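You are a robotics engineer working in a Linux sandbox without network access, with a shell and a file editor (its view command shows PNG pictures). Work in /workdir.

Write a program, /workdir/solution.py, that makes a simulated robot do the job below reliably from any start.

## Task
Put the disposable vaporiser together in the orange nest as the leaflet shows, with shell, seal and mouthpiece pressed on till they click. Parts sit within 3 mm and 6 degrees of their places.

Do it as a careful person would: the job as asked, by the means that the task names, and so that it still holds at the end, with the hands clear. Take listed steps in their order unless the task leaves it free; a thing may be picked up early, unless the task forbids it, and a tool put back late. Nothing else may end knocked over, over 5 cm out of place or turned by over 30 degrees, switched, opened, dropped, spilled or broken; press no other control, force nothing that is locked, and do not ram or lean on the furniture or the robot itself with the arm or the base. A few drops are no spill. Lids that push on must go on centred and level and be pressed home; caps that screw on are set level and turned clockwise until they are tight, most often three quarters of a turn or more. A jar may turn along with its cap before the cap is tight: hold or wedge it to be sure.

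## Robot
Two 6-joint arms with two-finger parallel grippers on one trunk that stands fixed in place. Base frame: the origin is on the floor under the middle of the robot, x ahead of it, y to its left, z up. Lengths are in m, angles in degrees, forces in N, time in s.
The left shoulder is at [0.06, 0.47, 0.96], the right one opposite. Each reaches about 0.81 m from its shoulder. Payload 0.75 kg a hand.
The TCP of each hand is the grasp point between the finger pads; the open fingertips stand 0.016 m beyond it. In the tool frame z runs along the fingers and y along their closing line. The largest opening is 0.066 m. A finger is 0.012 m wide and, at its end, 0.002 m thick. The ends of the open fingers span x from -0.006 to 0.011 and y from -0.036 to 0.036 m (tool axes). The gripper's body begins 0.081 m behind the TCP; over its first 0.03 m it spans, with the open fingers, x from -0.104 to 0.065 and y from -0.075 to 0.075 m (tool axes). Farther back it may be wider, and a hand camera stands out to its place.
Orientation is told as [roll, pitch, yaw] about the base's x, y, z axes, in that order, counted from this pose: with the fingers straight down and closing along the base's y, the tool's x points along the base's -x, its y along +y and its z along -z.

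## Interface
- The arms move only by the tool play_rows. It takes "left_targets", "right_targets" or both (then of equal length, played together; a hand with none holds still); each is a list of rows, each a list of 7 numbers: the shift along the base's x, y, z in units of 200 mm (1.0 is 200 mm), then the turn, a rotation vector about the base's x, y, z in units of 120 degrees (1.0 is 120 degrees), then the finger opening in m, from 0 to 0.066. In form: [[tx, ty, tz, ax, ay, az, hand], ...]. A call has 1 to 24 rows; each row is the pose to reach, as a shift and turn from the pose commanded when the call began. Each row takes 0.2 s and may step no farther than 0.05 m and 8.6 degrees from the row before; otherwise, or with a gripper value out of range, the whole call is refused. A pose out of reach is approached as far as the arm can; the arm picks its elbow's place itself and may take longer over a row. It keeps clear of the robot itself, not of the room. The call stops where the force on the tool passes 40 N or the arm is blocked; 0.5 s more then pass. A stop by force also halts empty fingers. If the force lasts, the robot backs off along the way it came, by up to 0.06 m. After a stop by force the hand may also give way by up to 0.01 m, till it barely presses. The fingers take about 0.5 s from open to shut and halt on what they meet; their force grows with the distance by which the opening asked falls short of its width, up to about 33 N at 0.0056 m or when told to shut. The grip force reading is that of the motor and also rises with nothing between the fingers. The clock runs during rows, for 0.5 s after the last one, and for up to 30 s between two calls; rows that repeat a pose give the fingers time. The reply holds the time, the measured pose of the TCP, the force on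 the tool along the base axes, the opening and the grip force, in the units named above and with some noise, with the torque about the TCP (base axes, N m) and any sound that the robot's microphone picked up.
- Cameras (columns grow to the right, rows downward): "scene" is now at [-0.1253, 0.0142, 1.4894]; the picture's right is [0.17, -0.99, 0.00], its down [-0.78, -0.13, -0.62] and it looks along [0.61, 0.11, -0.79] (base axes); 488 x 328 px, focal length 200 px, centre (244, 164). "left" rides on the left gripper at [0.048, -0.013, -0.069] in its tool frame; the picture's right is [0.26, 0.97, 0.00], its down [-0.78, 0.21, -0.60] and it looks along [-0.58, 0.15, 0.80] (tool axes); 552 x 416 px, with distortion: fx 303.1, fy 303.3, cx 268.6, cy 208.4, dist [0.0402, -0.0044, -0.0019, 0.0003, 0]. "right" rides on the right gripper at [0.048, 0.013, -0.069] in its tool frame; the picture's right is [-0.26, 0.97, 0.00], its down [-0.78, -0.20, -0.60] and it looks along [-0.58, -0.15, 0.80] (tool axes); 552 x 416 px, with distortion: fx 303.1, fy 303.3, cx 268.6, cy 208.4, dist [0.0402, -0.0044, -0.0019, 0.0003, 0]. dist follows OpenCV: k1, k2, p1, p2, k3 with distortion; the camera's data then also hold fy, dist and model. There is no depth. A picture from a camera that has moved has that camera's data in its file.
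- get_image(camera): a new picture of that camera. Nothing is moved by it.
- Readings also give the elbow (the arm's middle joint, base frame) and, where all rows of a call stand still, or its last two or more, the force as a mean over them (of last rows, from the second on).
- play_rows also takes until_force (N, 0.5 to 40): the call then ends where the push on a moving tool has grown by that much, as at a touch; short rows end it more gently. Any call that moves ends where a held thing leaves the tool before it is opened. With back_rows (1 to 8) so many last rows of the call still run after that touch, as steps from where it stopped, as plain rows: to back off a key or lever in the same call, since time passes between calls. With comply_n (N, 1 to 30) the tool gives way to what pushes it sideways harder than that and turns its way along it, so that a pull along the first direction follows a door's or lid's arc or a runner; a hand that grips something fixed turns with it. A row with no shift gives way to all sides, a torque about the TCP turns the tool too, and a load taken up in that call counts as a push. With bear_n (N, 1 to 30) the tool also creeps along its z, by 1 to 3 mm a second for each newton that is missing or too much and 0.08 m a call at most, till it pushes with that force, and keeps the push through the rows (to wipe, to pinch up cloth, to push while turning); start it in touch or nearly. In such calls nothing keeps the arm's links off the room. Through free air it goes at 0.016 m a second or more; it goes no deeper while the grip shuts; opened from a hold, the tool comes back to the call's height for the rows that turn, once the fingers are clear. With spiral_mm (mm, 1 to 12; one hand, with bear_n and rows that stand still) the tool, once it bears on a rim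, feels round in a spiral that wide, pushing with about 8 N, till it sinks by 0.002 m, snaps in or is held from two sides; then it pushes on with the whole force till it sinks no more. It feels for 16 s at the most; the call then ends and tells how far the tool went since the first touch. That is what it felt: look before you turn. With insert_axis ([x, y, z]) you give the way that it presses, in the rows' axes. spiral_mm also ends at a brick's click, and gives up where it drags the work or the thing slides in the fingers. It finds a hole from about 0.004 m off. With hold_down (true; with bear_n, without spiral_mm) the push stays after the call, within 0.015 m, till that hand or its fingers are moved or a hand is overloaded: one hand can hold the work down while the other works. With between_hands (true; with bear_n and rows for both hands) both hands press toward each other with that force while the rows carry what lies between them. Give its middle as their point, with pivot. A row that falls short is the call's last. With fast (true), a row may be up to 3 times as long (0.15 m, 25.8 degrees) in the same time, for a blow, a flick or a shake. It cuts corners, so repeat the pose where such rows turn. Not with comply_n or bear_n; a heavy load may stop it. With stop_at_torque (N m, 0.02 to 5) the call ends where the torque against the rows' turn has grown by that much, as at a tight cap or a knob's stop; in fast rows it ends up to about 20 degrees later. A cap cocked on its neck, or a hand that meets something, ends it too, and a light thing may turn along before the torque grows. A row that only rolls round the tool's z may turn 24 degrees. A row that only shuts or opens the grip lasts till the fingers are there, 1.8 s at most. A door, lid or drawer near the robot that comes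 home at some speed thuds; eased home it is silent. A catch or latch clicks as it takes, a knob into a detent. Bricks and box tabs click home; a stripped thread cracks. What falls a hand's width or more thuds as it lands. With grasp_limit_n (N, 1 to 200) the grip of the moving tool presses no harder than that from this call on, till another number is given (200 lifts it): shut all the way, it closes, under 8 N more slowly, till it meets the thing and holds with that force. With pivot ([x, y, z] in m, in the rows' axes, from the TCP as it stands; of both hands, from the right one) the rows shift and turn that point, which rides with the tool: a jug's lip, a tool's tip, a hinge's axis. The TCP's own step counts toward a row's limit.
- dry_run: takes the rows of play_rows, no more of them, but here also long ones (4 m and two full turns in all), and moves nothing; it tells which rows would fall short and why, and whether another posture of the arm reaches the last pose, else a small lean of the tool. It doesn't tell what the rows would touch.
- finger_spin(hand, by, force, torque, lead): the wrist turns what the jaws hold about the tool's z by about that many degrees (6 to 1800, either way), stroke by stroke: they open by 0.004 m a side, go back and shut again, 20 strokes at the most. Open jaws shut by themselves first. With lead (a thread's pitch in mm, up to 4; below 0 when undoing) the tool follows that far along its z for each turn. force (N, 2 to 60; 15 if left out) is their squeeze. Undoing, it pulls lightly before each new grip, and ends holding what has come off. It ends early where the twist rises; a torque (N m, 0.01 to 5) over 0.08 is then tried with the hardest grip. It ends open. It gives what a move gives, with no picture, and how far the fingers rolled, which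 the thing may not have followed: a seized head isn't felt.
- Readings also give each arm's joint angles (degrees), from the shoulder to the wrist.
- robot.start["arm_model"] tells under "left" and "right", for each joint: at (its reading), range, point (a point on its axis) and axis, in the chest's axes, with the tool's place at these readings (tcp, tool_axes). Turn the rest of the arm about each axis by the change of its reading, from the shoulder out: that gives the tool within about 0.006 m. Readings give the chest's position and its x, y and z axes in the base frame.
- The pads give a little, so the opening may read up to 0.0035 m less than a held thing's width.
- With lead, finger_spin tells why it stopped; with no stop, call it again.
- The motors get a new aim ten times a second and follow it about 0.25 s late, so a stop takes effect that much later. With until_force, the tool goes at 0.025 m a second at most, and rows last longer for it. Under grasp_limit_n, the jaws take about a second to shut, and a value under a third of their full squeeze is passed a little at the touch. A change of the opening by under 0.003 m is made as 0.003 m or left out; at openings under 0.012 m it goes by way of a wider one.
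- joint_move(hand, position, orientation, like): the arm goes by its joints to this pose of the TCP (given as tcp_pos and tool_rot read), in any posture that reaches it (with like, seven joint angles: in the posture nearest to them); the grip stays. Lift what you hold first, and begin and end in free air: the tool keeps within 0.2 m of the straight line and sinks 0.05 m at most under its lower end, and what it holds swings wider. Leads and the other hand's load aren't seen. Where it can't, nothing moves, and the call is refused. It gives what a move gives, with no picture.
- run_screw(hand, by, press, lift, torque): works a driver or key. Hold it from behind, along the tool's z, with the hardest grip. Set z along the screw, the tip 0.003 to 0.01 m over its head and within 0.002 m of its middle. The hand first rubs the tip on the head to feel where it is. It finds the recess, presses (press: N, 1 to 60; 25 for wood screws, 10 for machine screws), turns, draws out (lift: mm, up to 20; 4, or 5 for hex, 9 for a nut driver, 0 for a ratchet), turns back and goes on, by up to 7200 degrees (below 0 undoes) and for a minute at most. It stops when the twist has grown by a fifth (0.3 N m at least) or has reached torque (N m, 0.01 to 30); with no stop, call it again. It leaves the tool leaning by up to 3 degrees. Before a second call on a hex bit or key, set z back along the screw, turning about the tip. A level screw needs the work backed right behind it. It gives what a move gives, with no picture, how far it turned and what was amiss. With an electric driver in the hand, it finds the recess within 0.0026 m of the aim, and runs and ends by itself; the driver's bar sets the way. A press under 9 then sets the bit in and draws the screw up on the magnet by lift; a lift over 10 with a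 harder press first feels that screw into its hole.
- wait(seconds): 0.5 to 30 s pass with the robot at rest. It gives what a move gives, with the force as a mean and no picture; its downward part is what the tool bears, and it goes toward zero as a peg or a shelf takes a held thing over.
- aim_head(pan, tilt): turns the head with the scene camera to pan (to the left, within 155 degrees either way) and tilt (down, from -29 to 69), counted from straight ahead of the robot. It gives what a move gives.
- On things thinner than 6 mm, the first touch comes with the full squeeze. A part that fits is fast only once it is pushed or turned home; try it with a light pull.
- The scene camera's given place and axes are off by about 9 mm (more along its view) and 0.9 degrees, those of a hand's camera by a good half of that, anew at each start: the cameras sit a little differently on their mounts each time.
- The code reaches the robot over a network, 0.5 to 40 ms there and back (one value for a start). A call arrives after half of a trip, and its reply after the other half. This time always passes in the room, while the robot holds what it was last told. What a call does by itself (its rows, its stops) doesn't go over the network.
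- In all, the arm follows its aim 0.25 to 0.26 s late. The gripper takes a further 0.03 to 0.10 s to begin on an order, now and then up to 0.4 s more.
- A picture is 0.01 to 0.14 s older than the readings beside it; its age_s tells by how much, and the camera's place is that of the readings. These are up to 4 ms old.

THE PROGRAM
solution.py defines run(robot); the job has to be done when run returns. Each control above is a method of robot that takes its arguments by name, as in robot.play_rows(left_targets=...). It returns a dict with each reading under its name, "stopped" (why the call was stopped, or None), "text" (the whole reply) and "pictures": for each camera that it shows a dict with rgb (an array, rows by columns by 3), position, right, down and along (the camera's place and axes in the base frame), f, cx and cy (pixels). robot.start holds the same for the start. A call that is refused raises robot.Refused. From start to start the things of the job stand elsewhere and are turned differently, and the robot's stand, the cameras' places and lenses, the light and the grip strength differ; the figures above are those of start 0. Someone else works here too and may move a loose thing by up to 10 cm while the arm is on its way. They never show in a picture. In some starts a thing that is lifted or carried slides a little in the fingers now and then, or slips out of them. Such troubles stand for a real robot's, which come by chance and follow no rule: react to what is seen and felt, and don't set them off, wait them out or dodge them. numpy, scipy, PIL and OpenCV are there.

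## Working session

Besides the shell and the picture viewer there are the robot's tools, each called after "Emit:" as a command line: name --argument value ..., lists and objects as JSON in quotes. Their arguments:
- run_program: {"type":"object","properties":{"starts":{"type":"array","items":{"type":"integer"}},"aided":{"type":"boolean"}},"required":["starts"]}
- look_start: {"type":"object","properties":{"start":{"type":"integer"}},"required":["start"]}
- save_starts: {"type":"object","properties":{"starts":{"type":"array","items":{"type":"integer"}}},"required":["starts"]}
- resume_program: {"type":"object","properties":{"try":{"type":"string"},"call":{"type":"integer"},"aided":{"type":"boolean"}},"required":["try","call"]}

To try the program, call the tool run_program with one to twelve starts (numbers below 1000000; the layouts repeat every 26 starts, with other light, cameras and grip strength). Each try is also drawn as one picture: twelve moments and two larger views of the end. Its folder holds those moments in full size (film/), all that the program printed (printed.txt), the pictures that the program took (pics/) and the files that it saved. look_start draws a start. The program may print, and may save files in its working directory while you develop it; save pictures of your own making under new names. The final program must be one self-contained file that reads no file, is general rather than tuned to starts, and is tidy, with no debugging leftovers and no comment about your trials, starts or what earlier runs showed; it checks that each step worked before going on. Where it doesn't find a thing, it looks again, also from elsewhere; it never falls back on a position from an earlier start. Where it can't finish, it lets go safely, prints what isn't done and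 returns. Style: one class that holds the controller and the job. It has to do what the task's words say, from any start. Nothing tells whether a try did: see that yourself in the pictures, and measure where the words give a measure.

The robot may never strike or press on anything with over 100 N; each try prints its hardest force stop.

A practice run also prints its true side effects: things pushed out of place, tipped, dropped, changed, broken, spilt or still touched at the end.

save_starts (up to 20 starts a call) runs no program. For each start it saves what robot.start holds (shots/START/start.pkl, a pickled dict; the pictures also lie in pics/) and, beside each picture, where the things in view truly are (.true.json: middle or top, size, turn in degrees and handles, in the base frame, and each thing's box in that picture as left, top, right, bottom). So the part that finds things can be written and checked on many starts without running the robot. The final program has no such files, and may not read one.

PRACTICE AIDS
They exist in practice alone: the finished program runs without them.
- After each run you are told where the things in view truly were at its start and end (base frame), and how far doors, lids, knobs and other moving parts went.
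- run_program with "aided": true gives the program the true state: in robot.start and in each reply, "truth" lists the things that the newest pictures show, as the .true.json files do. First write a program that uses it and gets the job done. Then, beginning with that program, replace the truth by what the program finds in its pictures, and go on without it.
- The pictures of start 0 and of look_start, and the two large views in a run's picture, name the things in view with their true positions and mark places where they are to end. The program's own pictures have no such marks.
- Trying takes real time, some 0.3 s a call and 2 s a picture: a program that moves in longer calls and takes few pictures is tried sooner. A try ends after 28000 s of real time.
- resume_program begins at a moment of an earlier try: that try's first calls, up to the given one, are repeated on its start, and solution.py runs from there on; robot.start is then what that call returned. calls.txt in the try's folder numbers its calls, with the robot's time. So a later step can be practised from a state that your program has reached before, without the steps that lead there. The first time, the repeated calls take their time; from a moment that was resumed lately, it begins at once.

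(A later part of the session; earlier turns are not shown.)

View /workdir/v/a.png

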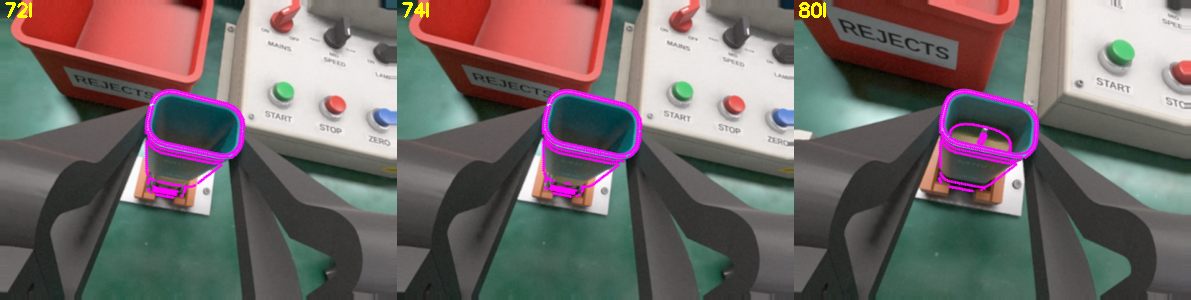

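```bash
cd /workdir; ls; cat mode.txt; wc -l src/*.py; cat mk.sh; cat solution.py; ls runs | tail -20
```

```text
__pycache__
an1.py
an2.py
base.py
bs.py
bs2.py
camT.pkl
col1.py
col2.py
crop.py
dev.py
e1.py
e2.py
e3.py
e4.py
e5.py
ed.py
ev.py
fing.pkl
fit1.py
fit2.py
fit3.py
kin1.py
lg.sh
mk.py
mk.sh
mode.txt
par.pkl
pics
raw.py
runs
sh.py
shapes.py
sheet.py
shots
solution.py
src
start0
t1.py
t10.py
t11.py
t12.py
t13.py
t14.py
t15.py
t16.py
t17.py
t2.py
t3.py
t4.py
t5.py
t6.py
t7.py
t8.py
t8b.py
t9.py
tab.py
tp.py
truth.pkl
v
vape.py
views.pkl
vis.py
drop
  128 src/a_head.py
  121 src/b_shapes.py
  214 src/c_vision.py
  124 src/d_station.py
  284 src/e_job.py
  151 src/f_find.py
   89 src/g_plan.py
  214 src/h_work.py
 1325 total
#!/bin/bash
cd /workdir && cat src/[a-z]_*.py > vape.py && python -c "import vape"
import sys
sys.path.insert(0,'/workdir')
from dev import *
def run(robot):
    j=(DropDev if open('/workdir/mode.txt').read().startswith('drop') else Dev)(robot)
    try: j.run()
    except Exception:
        import traceback; print(traceback.format_exc()[-500:])
    j.save()
019_start9
020_start9
021_start21
021_start9
022_start0
022_start10
022_start21
022_start25
022_start7
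022_start9
023_start10
023_start19
023_start22
023_start24
023_start25
023_start7
024_start14
024_start22
024_start24
024_start7
```

```bash
cd /workdir; cat src/a_head.py src/b_shapes.py src/c_vision.py
```

```text
"""Put a disposable vaporiser together in its orange nest.

The arms are soft and their readings are off, so the job is steered by the hand cameras. Edge
models of the nest, the fingers and the parts are fitted to each picture, and one Kalman filter
learns from these fits both the arms' errors and where the parts are, on the bench or in a hand.
A planner picks arm and grasp for each part, with a stop on the bench where no single grasp will do.

Poses are 4 x 4 matrices in metres. The station frame has its origin on the bench under the middle
of the nest, x away from the robot and z up. A part's frame lies in its middle, with x along its
width, y through its thickness and z toward the mouthpiece.
"""
import re
from contextlib import suppress
from itertools import accumulate, product
from types import SimpleNamespace as Record

import cv2
import numpy as np
from numpy.linalg import inv, norm
from scipy.spatial.transform import Rotation

MM, DEG = 1e-3, np.pi / 180
X, Y, Z = range(3)


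# ---------------------------------------------------------------- poses

def shift(x=0., y=0., z=0.):
    """Pure translation; like most helpers here it also takes arrays."""
    place = np.stack(np.broadcast_arrays(x, y, z), -1)
    pose = np.tile(np.eye(4), place.shape[:-1] + (1, 1))
    pose[..., :3, 3] = place
    return pose


def spin(axis, angle):
    """Pure rotation about one of the axes."""
    pose, i, j = shift(np.zeros(np.shape(angle))), (axis + 1) % 3, (axis + 2) % 3
    pose[..., i, i] = pose[..., j, j] = np.cos(angle)
    pose[..., j, i], pose[..., i, j] = np.sin(angle), -np.sin(angle)
    return pose


def nudge(pose, step):
    """Shift a pose by step[:3] and turn it about its own origin by the rotation vector step[3:]."""
    step = np.array(step, float)
    turn = Rotation.from_rotvec(step[..., 3:]).as_matrix() @ pose[..., :3, :3]
    moved = shift(*np.moveaxis(pose[..., :3, 3] + step[..., :3], -1, 0))
    moved[..., :3, :3] = turn
    return moved


def between(a, b):
    """The step that nudges pose a onto pose b."""
    turn = Rotation.from_matrix(b[..., :3, :3] @ np.swapaxes(a[..., :3, :3], -1, -2))
    return np.concatenate([b[..., :3, 3] - a[..., :3, 3], turn.as_rotvec()], -1)


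def carry(pose, points):
    return points @ np.swapaxes(pose[..., :3, :3], -1, -2) + pose[..., None, :3, 3]


def spread(mm, degrees):
    """Standard deviations of a step."""
    return np.r_[np.ones(3) * mm * MM, np.ones(3) * degrees * DEG]


# ---------------------------------------------------------------- the arms

SIDE = {'left': -1, 'right': 1}
SHOULDER = {hand: shift(.06, -.47 * side, .96) for hand, side in SIDE.items()}
MOUNT = {hand: shift(.0478, .0127 * side, -.0686) @ spin(Z, (14.85 * side - 90) * DEG)
         @ spin(X, 36.63 * DEG) @ spin(Z, np.pi) for hand, side in SIDE.items()}
TOOL_DOWN = spin(Y, np.pi)
UPPER_ARM, ELBOW_OFFSET, FOREARM, HAND_LENGTH = .3, .06, .3, .1997
JOINT_RANGE = np.array([[-100, -70, 26, -150, 14, -165], [100, 66, 160, 150, 120, 165]]) * DEG
JOINT_STIFFNESS = np.array([43., 265, 227, 10, 37, 10])


def links(hand, q):
    """Frames of the six links, the last at the TCP, relative to the shoulder."""
    q, side = np.moveaxis(q, -1, 0), SIDE[hand]
    return list(accumulate([
        spin(Z, side * q[0]), spin(Y, q[1]), shift(ELBOW_OFFSET, 0, UPPER_ARM) @ spin(Y, q[2]),
        shift(z=FOREARM) @ spin(Z, side * q[3]), spin(Y, q[4]),
        spin(Z, side * q[5]) @ shift(z=HAND_LENGTH)], np.matmul))


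def joints_for(hand, pose):
    """Joint angles for a tool pose relative to the shoulder; a pose too far off gives a straight arm."""
    x, y, z = np.moveaxis(pose[..., :3, 3] - HAND_LENGTH * pose[..., :3, Z], -1, 0)
    upper, lean = np.hypot(ELBOW_OFFSET, UPPER_ARM), np.arctan2(ELBOW_OFFSET, UPPER_ARM)
    bend = np.arccos(np.clip((x * x + y * y + z * z - upper ** 2 - FOREARM ** 2) / (2 * upper * FOREARM), -1, 1))
    waist, elbow, side = np.arctan2(y, x), bend + lean, SIDE[hand]
    shoulder = (np.arctan2(np.hypot(x, y), z) - lean
                - np.arctan2(FOREARM * np.sin(bend), upper + FOREARM * np.cos(bend)))
    m = spin(Y, -shoulder - elbow) @ spin(Z, -waist) @ pose
    return np.stack([side * waist, shoulder, elbow, side * np.arctan2(m[..., 1, 2], m[..., 0, 2]),
                     np.arccos(np.clip(m[..., 2, 2], -1, 1)), side * np.arctan2(m[..., 2, 1], -m[..., 2, 0])], -1)


def joint_margin(q):
    return np.minimum(q - JOINT_RANGE[0], JOINT_RANGE[1] - q).min(-1)


def joint_torques(hand, frames, point, force, upto=6):
    """Torques that a force on a point of link number upto puts on the joints."""
    side, torques = SIDE[hand], []
    for k, (axis, sign) in enumerate([(Z, side), (Y, 1), (Y, 1), (Z, side), (Y, 1), (Z, side)]):
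        moment = np.cross(point - frames[k][..., :3, 3], force)
        torques.append(sign * (k < upto) * (moment * frames[k][..., :3, axis]).sum(-1))
    return np.stack(torques, -1)


def gravity_torques(hand, q):
    frames = links(hand, q)
    masses = [(2, (.04, 0, .21), .8), (3, (0, 0, .15), .75), (6, (-.005, 0, -.115), .75)]
    return sum(joint_torques(hand, frames, (frames[link - 1] @ shift(*at))[..., :3, 3], [0, 0, -9.81 * kg], link)
               for link, at, kg in masses)


def joint_play(hand, q):
    """Middle and half width of the band in which friction leaves a joint off its command."""
    reach = norm(links(hand, q)[3][:2, 3])
    return (np.array([0, 3. * reach, .31, -.01, .03, .02]) * DEG,
            np.array([.14, .42 + 1.55 * reach, .31, .11, .19, .15]) * DEG)


# ---------------------------------------------------------------- shapes, given in millimetres

BENCH, DARK, WHITE, TEAL, YELLOW, ORANGE, GREY, ANY, OTHER = range(9)


def outline(x, y, z, radius=0., at=(0, 0)):
    """A level rectangle of half sizes x and y, with round corners if a radius is given."""
    angle = (np.arange(4)[:, None] + (np.linspace(0, 1, 5) if radius else .5)) * np.pi / 2
    u = np.array([[1], [-1], [-1], [1]]) * (x - radius) + radius * np.cos(angle)
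    v = np.array([[1], [1], [-1], [-1]]) * (y - radius) + radius * np.sin(angle)
    return np.c_[u.ravel() + at[0], v.ravel() + at[1], np.full(u.size, z)]


def oval(x, y, z, power=2., at=(0, 0), corners=16):
    angle = np.arange(corners) * 2 * np.pi / corners
    unit = np.c_[np.cos(angle), np.sin(angle)]
    return np.c_[np.sign(unit) * np.abs(unit) ** (2 / power) * [x, y] + at, np.full(corners, z)]


def loft(rings, colours, tube=False):
    """A solid through the rings as (corners, triangles, their colours); a tube has no lids."""
    n, count, corners = len(rings[0]), len(rings), np.vstack(rings)
    colours = list(colours) if np.ndim(colours) else [colours] * count
    i, faces, paint = np.arange(n), [], []
    j = (i + 1) % n
    for k in range(count - (not tube)):
        a, b = k * n, (k + 1) % count * n
        faces += [np.c_[a + i, a + j, b + j], np.c_[a + i, b + j, b + i]]
        paint += [colours[k]] * 2 * n
    if not tube:
        last, hub = (count - 1) * n, np.full(n, count * n)
        corners = np.vstack([corners, rings[0].mean(0), rings[-1].mean(0)])
        faces += [np.c_[j, i, hub], np.c_[last + i, last + j, hub + 1]]
        paint += [colours[0]] * n + [colours[-1]] * n
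    faces = np.vstack(faces)
    return corners, faces if np.linalg.det(corners[faces]).sum() > 0 else faces[:, ::-1], paint


def build(solids, origin=0.):
    """One mesh in metres, with the edges that can show in a picture."""
    first = np.cumsum([0] + [len(solid[0]) for solid in solids])
    corners = (np.vstack([solid[0] for solid in solids]) - [0, 0, origin]) * MM
    faces = np.vstack([solid[1] + k for solid, k in zip(solids, first)])
    colours = np.concatenate([solid[2] for solid in solids])
    a, b, c = np.moveaxis(corners[faces], 1, 0)
    normals = np.cross(b - a, c - a)
    normals /= norm(normals, axis=1, keepdims=True) + 1e-18
    beside = {}
    for face, triangle in enumerate(faces.tolist()):
        for k in range(3):
            beside.setdefault(tuple(sorted((triangle[k], triangle[k - 1]))), []).append(face)
    ends, sides = np.array(list(beside)), np.array(list(beside.values()))
    flatness = (normals[sides[:, 0]] * normals[sides[:, 1]]).sum(1)
    border = colours[sides[:, 0]] != colours[sides[:, 1]]
    keep = (flatness < .99999) | border
    return Record(corners=corners, faces=faces, colours=colours, normals=normals,
                  ends=ends[keep], sides=sides[keep], sharp=((flatness < .82) | border)[keep])


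def fixture_mesh():
    """The nest and, beside it, the core's holder."""
    holder = (-10, 130)
    solids = [loft([outline(24.8, 51.7, z) for z in (3.8, 6)], [ANY, WHITE]),
              loft([outline(14.9, 37.8, z, at=holder) for z in (2, 3.9)], [ANY, WHITE]),
              loft([outline(x, y, z, at=holder) for x, y, z in
                    [(14, 21.9, 3.9), (14, 21.9, 24), (8.4, 14.8, 24), (8.4, 14.8, 6)]], WHITE)]
    for side in (-1, 1):
        solids.append(loft([outline(20, 4.8 - cut, z, at=(0, side * (25.2 + cut)))
                            for cut, z in [(0, 6), (0, 22), (1, 24)]], ORANGE))
        solids += [loft([outline(3.5 - cut, 5.2, z, at=(front * (16.4 + cut), side * 15.2))
                         for cut, z in [(0, 6), (0, 22), (1, 24)]], ORANGE) for front in (-1, 1)]
        solids.append(loft([oval(4, 4, z, at=(0, 45 * side)) for z in (6, 8.8)], ANY))
        solids.append(loft([oval(4, 4, z, at=(holder[0], holder[1] + 31 * side)) for z in (3.9, 6.6)], ANY))
    return build(solids)


def finger_section(z):
    """Least and greatest x and y of a finger at height z of the tool, y counted from the pad."""
    back = 18.1 - z
    return -1.43 - .357 * back, 8.55 + .2 * back, .0975 * back, 1.74 + .438 * back


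def finger_mesh(gap):
    solids = []
    for side in (-1, 1):
        sections = [(finger_section(z), z) for z in (18.1, -22, -60)]
        solids.append(loft([outline((x1 - x0) / 2, (y1 - y0) / 2, z,
                                    at=((x0 + x1) / 2, side * (gap / MM + y0 + y1) / 2))
                            for (x0, x1, y0, y1), z in sections], DARK))
    return build(solids)


def walls(*rings):
    return [outline(x, y, z, radius) for x, y, radius, z in rings]


MESHES = {
    'fixture': fixture_mesh(),
    'end cap': build([loft(walls(
        (20, 12.25, 8.7, 0), (20, 12.25, 8.7, 5.9), (17.65, 9.73, 6.6, 5.9), (17.65, 9.73, 6.6, 14.6),
        (17.3, 9.4, 6.3, 16), (14.2, 7.6, 3.3, 16), (14.2, 7.6, 3.3, 6)), DARK)], 8),
    'core': build([
        loft(walls((14, 7.5, 2, 0), (14, 7.5, 2, 38)), DARK),
        loft([oval(15.85, 9.1, z, 2.7, corners=28) for z in (38, 41.5)], WHITE),
        loft([oval(15.85 - cut, 9.2 - cut, z, 2.7, corners=28) for cut, z in [(0, 41.5), (0, 69.8), (.5, 70.3)]],
             YELLOW),
        loft([oval(1, 1, z, corners=8) for z in (70.3, 80)], WHITE)], 40),
    'shell': build([loft(walls(*[(20, 12.4, 8.8, z) for z in (0, 68, 73, 78)],
                               *[(18.8, 11.2, 7.6, z) for z in (78, 0)]),
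                         [TEAL, WHITE, TEAL, TEAL, ANY, TEAL], tube=True)], 39),
    'seal': build([
        loft(walls(*[(17.5 - cut, 10 - cut, 6.45 - cut, z) for cut, z in
                     [(2.1, 0), (0, 3.1), (0, 5), (2.3, 8.1), (0, 11.2), (0, 11.9), (1, 17.3)]]), WHITE),
        loft([oval(r, r, z) for r, z in [(4.8, 17.3), (4.8, 21), (2.4, 21), (2.4, 17.4)]],
             [WHITE, WHITE, DARK, DARK])], 10.5),
    'mouthpiece': build([loft(walls(
        (18.6, 10.9, 7.3, 13), (18.6, 10.9, 7.3, 0), (20, 12.35, 8.7, 0), (20, 12.55, 8.7, 15.8),
        (19.06, 10.8, 6.8, 18.3), (11.9, 6.2, 5.4, 25.8), (11, 4.75, 4.3, 35.25), (10.5, 4.3, 3.8, 36)), DARK)], 18),
}


# ---------------------------------------------------------------- pictures
# A scene maps names to (mesh, pose in the camera's frame).

def edge_directions(image):
    """The way that edges run at each pixel, as a vector of twice their angle that is long where they are clear."""
    across, down = (np.atleast_3d(cv2.Sobel(image, cv2.CV_32F, *order)) / 8 for order in [(1, 0), (0, 1)])
    vectors = np.dstack([(across ** 2 - down ** 2).sum(2), (2 * across * down).sum(2)])
    return cv2.GaussianBlur(vectors / ((across ** 2 + down ** 2).sum(2, keepdims=True) + 36), (0, 0), 1.2)


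def develop(shot, tint):
    """Undistort a picture and tell for each pixel how well it matches each colour."""
    f, (height, width) = shot['f'], shot['rgb'].shape[:2]
    lens = np.array([[f, 0, shot['cx']], [0, shot.get('fy', f), shot['cy']], [0, 0, 1]])
    ideal = np.array([[f, 0, shot['cx']], [0, f, shot['cy']], [0, 0, 1]])
    maps = cv2.initUndistortRectifyMap(lens, np.array(shot.get('dist', np.zeros(5)), float), None, ideal,
                                       (width, height), cv2.CV_32FC1)
    rgb = cv2.remap(shot['rgb'] / np.float32(tint), *maps, cv2.INTER_CUBIC, borderMode=cv2.BORDER_REPLICATE)
    rgb = cv2.GaussianBlur(rgb.clip(0, 250), (0, 0), .7)
    red, blue = (np.log((rgb[..., k] + 6) / (rgb[..., 1] + 6)) for k in (0, 2))
    bright = rgb.max(2)

    def over(value, limit, softness):
        return .5 + .5 * np.tanh((value - limit) / softness)

    grey = over(red, -.2, .08) * over(.22, red, .06) * over(blue, -.25, .08)
    dark = over(21, np.ptp(rgb, axis=2), 8) * over(115, bright, 30)
    teal = over(-.25, red, .12) * over(blue, -.02, .035)
    match = [over(-.17, red, .08) * (1 - teal), dark, grey * over(bright, 80, 24), teal,
             over(red, -.12, .08) * over(.26, red, .06) * over(-.24, blue, .08),
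             over(red, .22, .06) * over(-.3 * red, blue, .08), grey * over(bright, 45, 20), np.full_like(red, .5)]
    return Record(f=f, centre=ideal[:2, 2], size=np.array([width, height]), rgb=rgb, match=np.float32(match),
                  directions=edge_directions(rgb))


def project(picture, points):
    return points[..., :2] / np.maximum(points[..., 2:], MM) * picture.f + picture.centre


def rays(picture, pixels):
    return np.c_[(pixels - picture.centre) / picture.f, np.ones(len(pixels))]


def cast(scene, directions):
    """Depth, name, colour and surface normal of what each ray meets first."""
    low, high = directions[:, :2].min(0), directions[:, :2].max(0)
    planes, names, colours, normals = [], [], [], []
    for name, (mesh, pose) in scene.items():
        t = carry(pose, mesh.corners)[mesh.faces]
        flat = t[..., :2] / np.maximum(t[..., 2:], MM)
        sides = np.cross(t[:, [1, 2, 0]], t[:, [2, 0, 1]])
        volume = (sides[:, 0] * t[:, 0]).sum(1)
        k = (volume < -1e-13) & (flat.max(1) > low).all(1) & (flat.min(1) < high).all(1) & (t[..., Z].max(1) > 0)
        planes.append(sides[k] / volume[k, None, None])
        names += [name] * k.sum()
        colours.append(mesh.colours[k])
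        normals.append(mesh.normals[k] @ pose[:3, :3].T)
    planes, directions = np.float32(np.concatenate(planes + [np.zeros((1, 3, 3))])), np.float32(directions.T)
    a, b, c = (planes[:, k] @ directions for k in range(3))
    nearness = np.where((a >= 0) & (b >= 0) & (c >= 0), a + b + c, 0)
    nearness[-1] = 1e-3
    hit = nearness.argmax(0)
    return (1 / nearness[hit, np.arange(len(hit))], np.array(names + ['bench'])[hit],
            np.concatenate(colours + [[BENCH]])[hit], np.vstack(normals + [np.zeros(3)])[hit])


def visible_edges(picture, scene, name, camera):
    """Points on those edges of a body that ought to show, with the colours on their two sides."""
    mesh, pose = scene[name]
    corners = carry(pose, mesh.corners)
    facing = (((mesh.normals @ pose[:3, :3].T) * corners[mesh.faces[:, 0]]).sum(1) < 0)[mesh.sides]
    ends = corners[mesh.ends[(facing[:, 0] != facing[:, 1]) | (mesh.sharp & facing[:, 0])]]
    ends = ends[ends[..., Z].min(1) > .01]
    along = np.diff(project(picture, ends), axis=1)[:, 0]
    length = norm(along, axis=1) + 1e-9
    marks = np.arange(1, length.sum(), np.clip(length.sum() / 500, 2, 6))
    edge = np.searchsorted(np.cumsum(length), marks)
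    rest = ((np.cumsum(length)[edge] - marks) / length[edge])[:, None]
    weights = np.c_[rest, 1 - rest] / ends[edge, :, Z]
    points = (ends[edge] * weights[..., None]).sum(1) / weights.sum(1, keepdims=True)
    pixels, across = project(picture, points), (along / length[:, None])[edge, ::-1] * [1, -1]
    inside = (pixels > 4).all(1) & (pixels < picture.size - 5).all(1)
    if inside.sum() < 20:
        return None
    points, pixels, across = points[inside], pixels[inside], across[inside]
    probes = np.vstack([pixels + step * across for step in (-2.2, -.3, 0, .3, 2.2)])
    depth, names, colour, normal = cast(scene, rays(picture, probes))
    sight = rays(picture, probes) @ camera[:3, :3].T
    ahead = camera[X, 3] - camera[Z, 3] * sight[:, X] / np.minimum(sight[:, Z], -1e-6)
    colour[(colour == BENCH) & ((ahead < BENCH_FRONT) | (ahead > BENCH_BACK))] = OTHER
    depth, names, colour, light = (value.reshape(5, -1) for value in (depth, names, colour, normal @ camera[Z, :3]))
    fold = light[3] - light[1]
    shaded = (np.abs(fold) > .25) & (np.abs(light[0] - light[1]) < .25) & (np.abs(light[3] - light[4]) < .25)
    k = ((depth[1:4].max(0) > points[:, Z] - .4 * MM) & (depth[2] > points[:, Z] - .6 * MM)
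         & (names[[1, 3]] == name).any(0) & (colour[0] == colour[1]) & (colour[3] == colour[4])
         & ((colour[0] != colour[4]) | shaded))
    if name == 'fingers':
        k &= (carry(inv(pose), points)[:, Z] > -18 * MM) & (colour[0] != colour[4])
    if k.sum() < 20:
        return None
    colour[(colour == WHITE) & (light < .6) & (colour[0] != colour[4])] = GREY
    points, across = points[k], across[k]
    pull = np.c_[across, -(across * points[:, :2]).sum(1) / points[:, Z]] * picture.f / points[:, 2:]
    return Record(pixels=pixels[k], across=across, before=colour[0, k], after=colour[4, k], fold=fold[k],
                  rate=np.c_[pull, np.cross(points - pose[:3, 3], pull)])


def edge_candidates(picture, edges, radius):
    """For each edge point, the offsets and merits of the best steps in the picture across it."""
    def read(image, pixels):
        return cv2.remap(image, np.float32(pixels), None, cv2.INTER_LINEAR, borderMode=cv2.BORDER_REPLICATE)

    offsets = np.arange(-radius - 2, radius + 2.1, .5)
    line = edges.pixels[:, None] + offsets[:, None] * edges.across[:, None]
    along = edges.across[:, None, ::-1] * [1, -1]
    profile = np.mean([read(picture.rgb, line + k * along) for k in (-1.2, 0, 1.2)], 0)
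    change = profile[:, 4:-2] - profile[:, 2:-4]
    slope = norm(change, axis=2)
    left, here, right = slope[:, :-2], slope[:, 1:-1], slope[:, 2:]
    peak = (here > left) & (here >= right)
    offsets = offsets[4:-4] + peak * .25 * (left - right) / np.minimum(left - 2 * here + right, -1e-6)
    match, point = np.array([read(layer, line) for layer in picture.match]), np.arange(len(line))
    match = np.concatenate([match, [.4 - .4 * match[np.minimum(edges.before, edges.after), point]]])
    agree = (match[edges.before, point, :-8] + .12) * (match[edges.after, point, 8:] + .12)
    plain = (edges.before == edges.after)[:, None]
    agree *= ~plain | (change[:, 1:-1].sum(2) * edges.fold[:, None] > 0)
    here = here * np.where(plain & (edges.before == DARK)[:, None], 2, 1)
    merit = peak * np.clip((here - 1.5) / 9, 0, 1) * np.minimum(2 * agree, 1) * (1 - .4 * np.exp(-here / 25))
    best = np.argsort(-merit, axis=1)[:, :5]
    return np.take_along_axis(offsets, best, 1), np.take_along_axis(merit, best, 1)


def paint(picture, scene):
    """The colour that each pixel ought to have."""
    triangles, colours = [], []
    for mesh, pose in scene.values():
        t = carry(pose, mesh.corners)[mesh.faces]
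        k = (((mesh.normals @ pose[:3, :3].T) * t[:, 0]).sum(1) < 0) & (t[..., Z].min(1) > .005)
        triangles.append(t[k])
        colours.append(mesh.colours[k])
    triangles, colours = np.concatenate(triangles), np.concatenate(colours)
    pixels = np.int32(np.round(project(picture, triangles) * 16))
    image = np.zeros(picture.size[::-1], np.uint8)
    for k in np.lexsort((-norm(triangles.mean(1), axis=1), colours == ORANGE)):
        cv2.fillConvexPoly(image, pixels[k], int(colours[k]), shift=4)
    return image


def slide(picture, scene, name, radius):
    """The shift in pixels at which a body's colours and outline fit the picture best, and how well."""
    colours = paint(picture, {name: scene[name]})
    near = cv2.dilate(np.uint8(colours > 0), np.ones((9, 9), np.uint8))
    x, y, width, height = cv2.boundingRect(near)
    if not width:
        return np.zeros(2), 0.

    def window(image, beyond):
        framed = cv2.copyMakeBorder(image, *[radius] * 4, cv2.BORDER_CONSTANT, value=beyond)
        return np.float32(framed[y:y + height + 2 * radius, x:x + width + 2 * radius])

    hidden = window(paint(picture, {'fingers': scene['fingers']}), 0) > 0
    hidden &= name != 'fingers'
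    colours, near = colours[y:y + height, x:x + width], near[y:y + height, x:x + width] > 0
    borders = edge_directions(np.float32(colours) * 50)
    score = cv2.matchTemplate(window(picture.directions, 0) * ~hidden[..., None], borders, cv2.TM_CCORR)
    score *= .5 / (norm(borders, axis=2).sum() + 1)
    for colour in np.unique(colours):
        layer = picture.match[colour] if colour else 1 - picture.match[np.bincount(colours[colours > 0]).argmax()]
        score += .5 / near.sum() * cv2.matchTemplate(np.where(hidden, np.float32(.4), window(layer, .4)),
                                                     np.float32(near & (colours == colour)), cv2.TM_CCORR)
    row, column = np.unravel_index(score.argmax(), score.shape)
    return np.array([column, row]) - radius, score.max()


def fit(picture, scene, name, covariance, camera):
    """Fit a body's edges to the picture, near its pose in the scene."""
    mesh, expected = scene[name]
    prior, step, random = inv(covariance), np.zeros(6), np.random.default_rng(0)
    edges = visible_edges(picture, scene, name, camera)
    unseen = Record(points=0, quality=0., merit=0., surprise=0.)
    if edges is None:
        return unseen
    stages = [(14, (4, 3, 2, 2, 1.5), 50), (8, (2.5, 2, 1.5, 1, 1), 25), (4, (1.5, 1, 1), 8), (3, (1, .8, .8), 1)]
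    blur = np.mean((edges.rate @ covariance * edges.rate).sum(1)) ** .5
    if blur > 4:
        moved, _ = slide(picture, scene, name, int(min(4 * blur, 110)))
        step = np.linalg.solve(edges.rate.T @ edges.rate / 50 + prior, edges.rate.T @ edges.across @ moved / 50)
        stages.insert(0, (28, (8, 6, 4, 3, 2, 2), 80))
    for radius, widths, tries in stages:
        edges = visible_edges(picture, {**scene, name: (mesh, nudge(expected, step))}, name, camera)
        if edges is None:
            return unseen
        offsets, merits = edge_candidates(picture, edges, radius)
        rate, trust = edges.rate, 1.2 * min(1, 200 / len(offsets))
        scatter = inv(prior + rate.T @ rate / len(rate) / (radius / 5) ** 2)
        moves = random.normal(size=(tries, 6)) @ np.linalg.cholesky(scatter).T
        moves[0] = 0
        for width in widths:
            misses = offsets - (moves @ rate.T)[..., None]
            support = merits * np.exp(-.5 * (misses / width) ** 2)
            misses = np.take_along_axis(misses, support.argmax(2)[..., None], 2)[..., 0]
            support = support.max(2)
            weights = trust * support / width ** 2
            score = trust * support.sum(1) - .5 * ((step + moves) @ prior * (step + moves)).sum(1)
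            information = rate.T * weights[:, None] @ rate
            gradient = weights * misses @ rate - (step + moves) @ prior
            moves += np.linalg.solve(information + prior, gradient[..., None])[..., 0]
        step = step + moves[score.argmax()]
    contrast = (edges.before != edges.after) * np.where(np.maximum(edges.before, edges.after) == OTHER, .4, 1)
    noise = inv(information[0] + np.diag(spread(200, 200) ** -2))
    return Record(pose=nudge(expected, step), beyond=noise @ prior @ step, noise=noise, points=contrast.sum(),
                  quality=(support[0] > .2) @ contrast / max(contrast.sum(), 20), merit=support[0].mean(),
                  surprise=(step @ prior @ step) ** .5)
```

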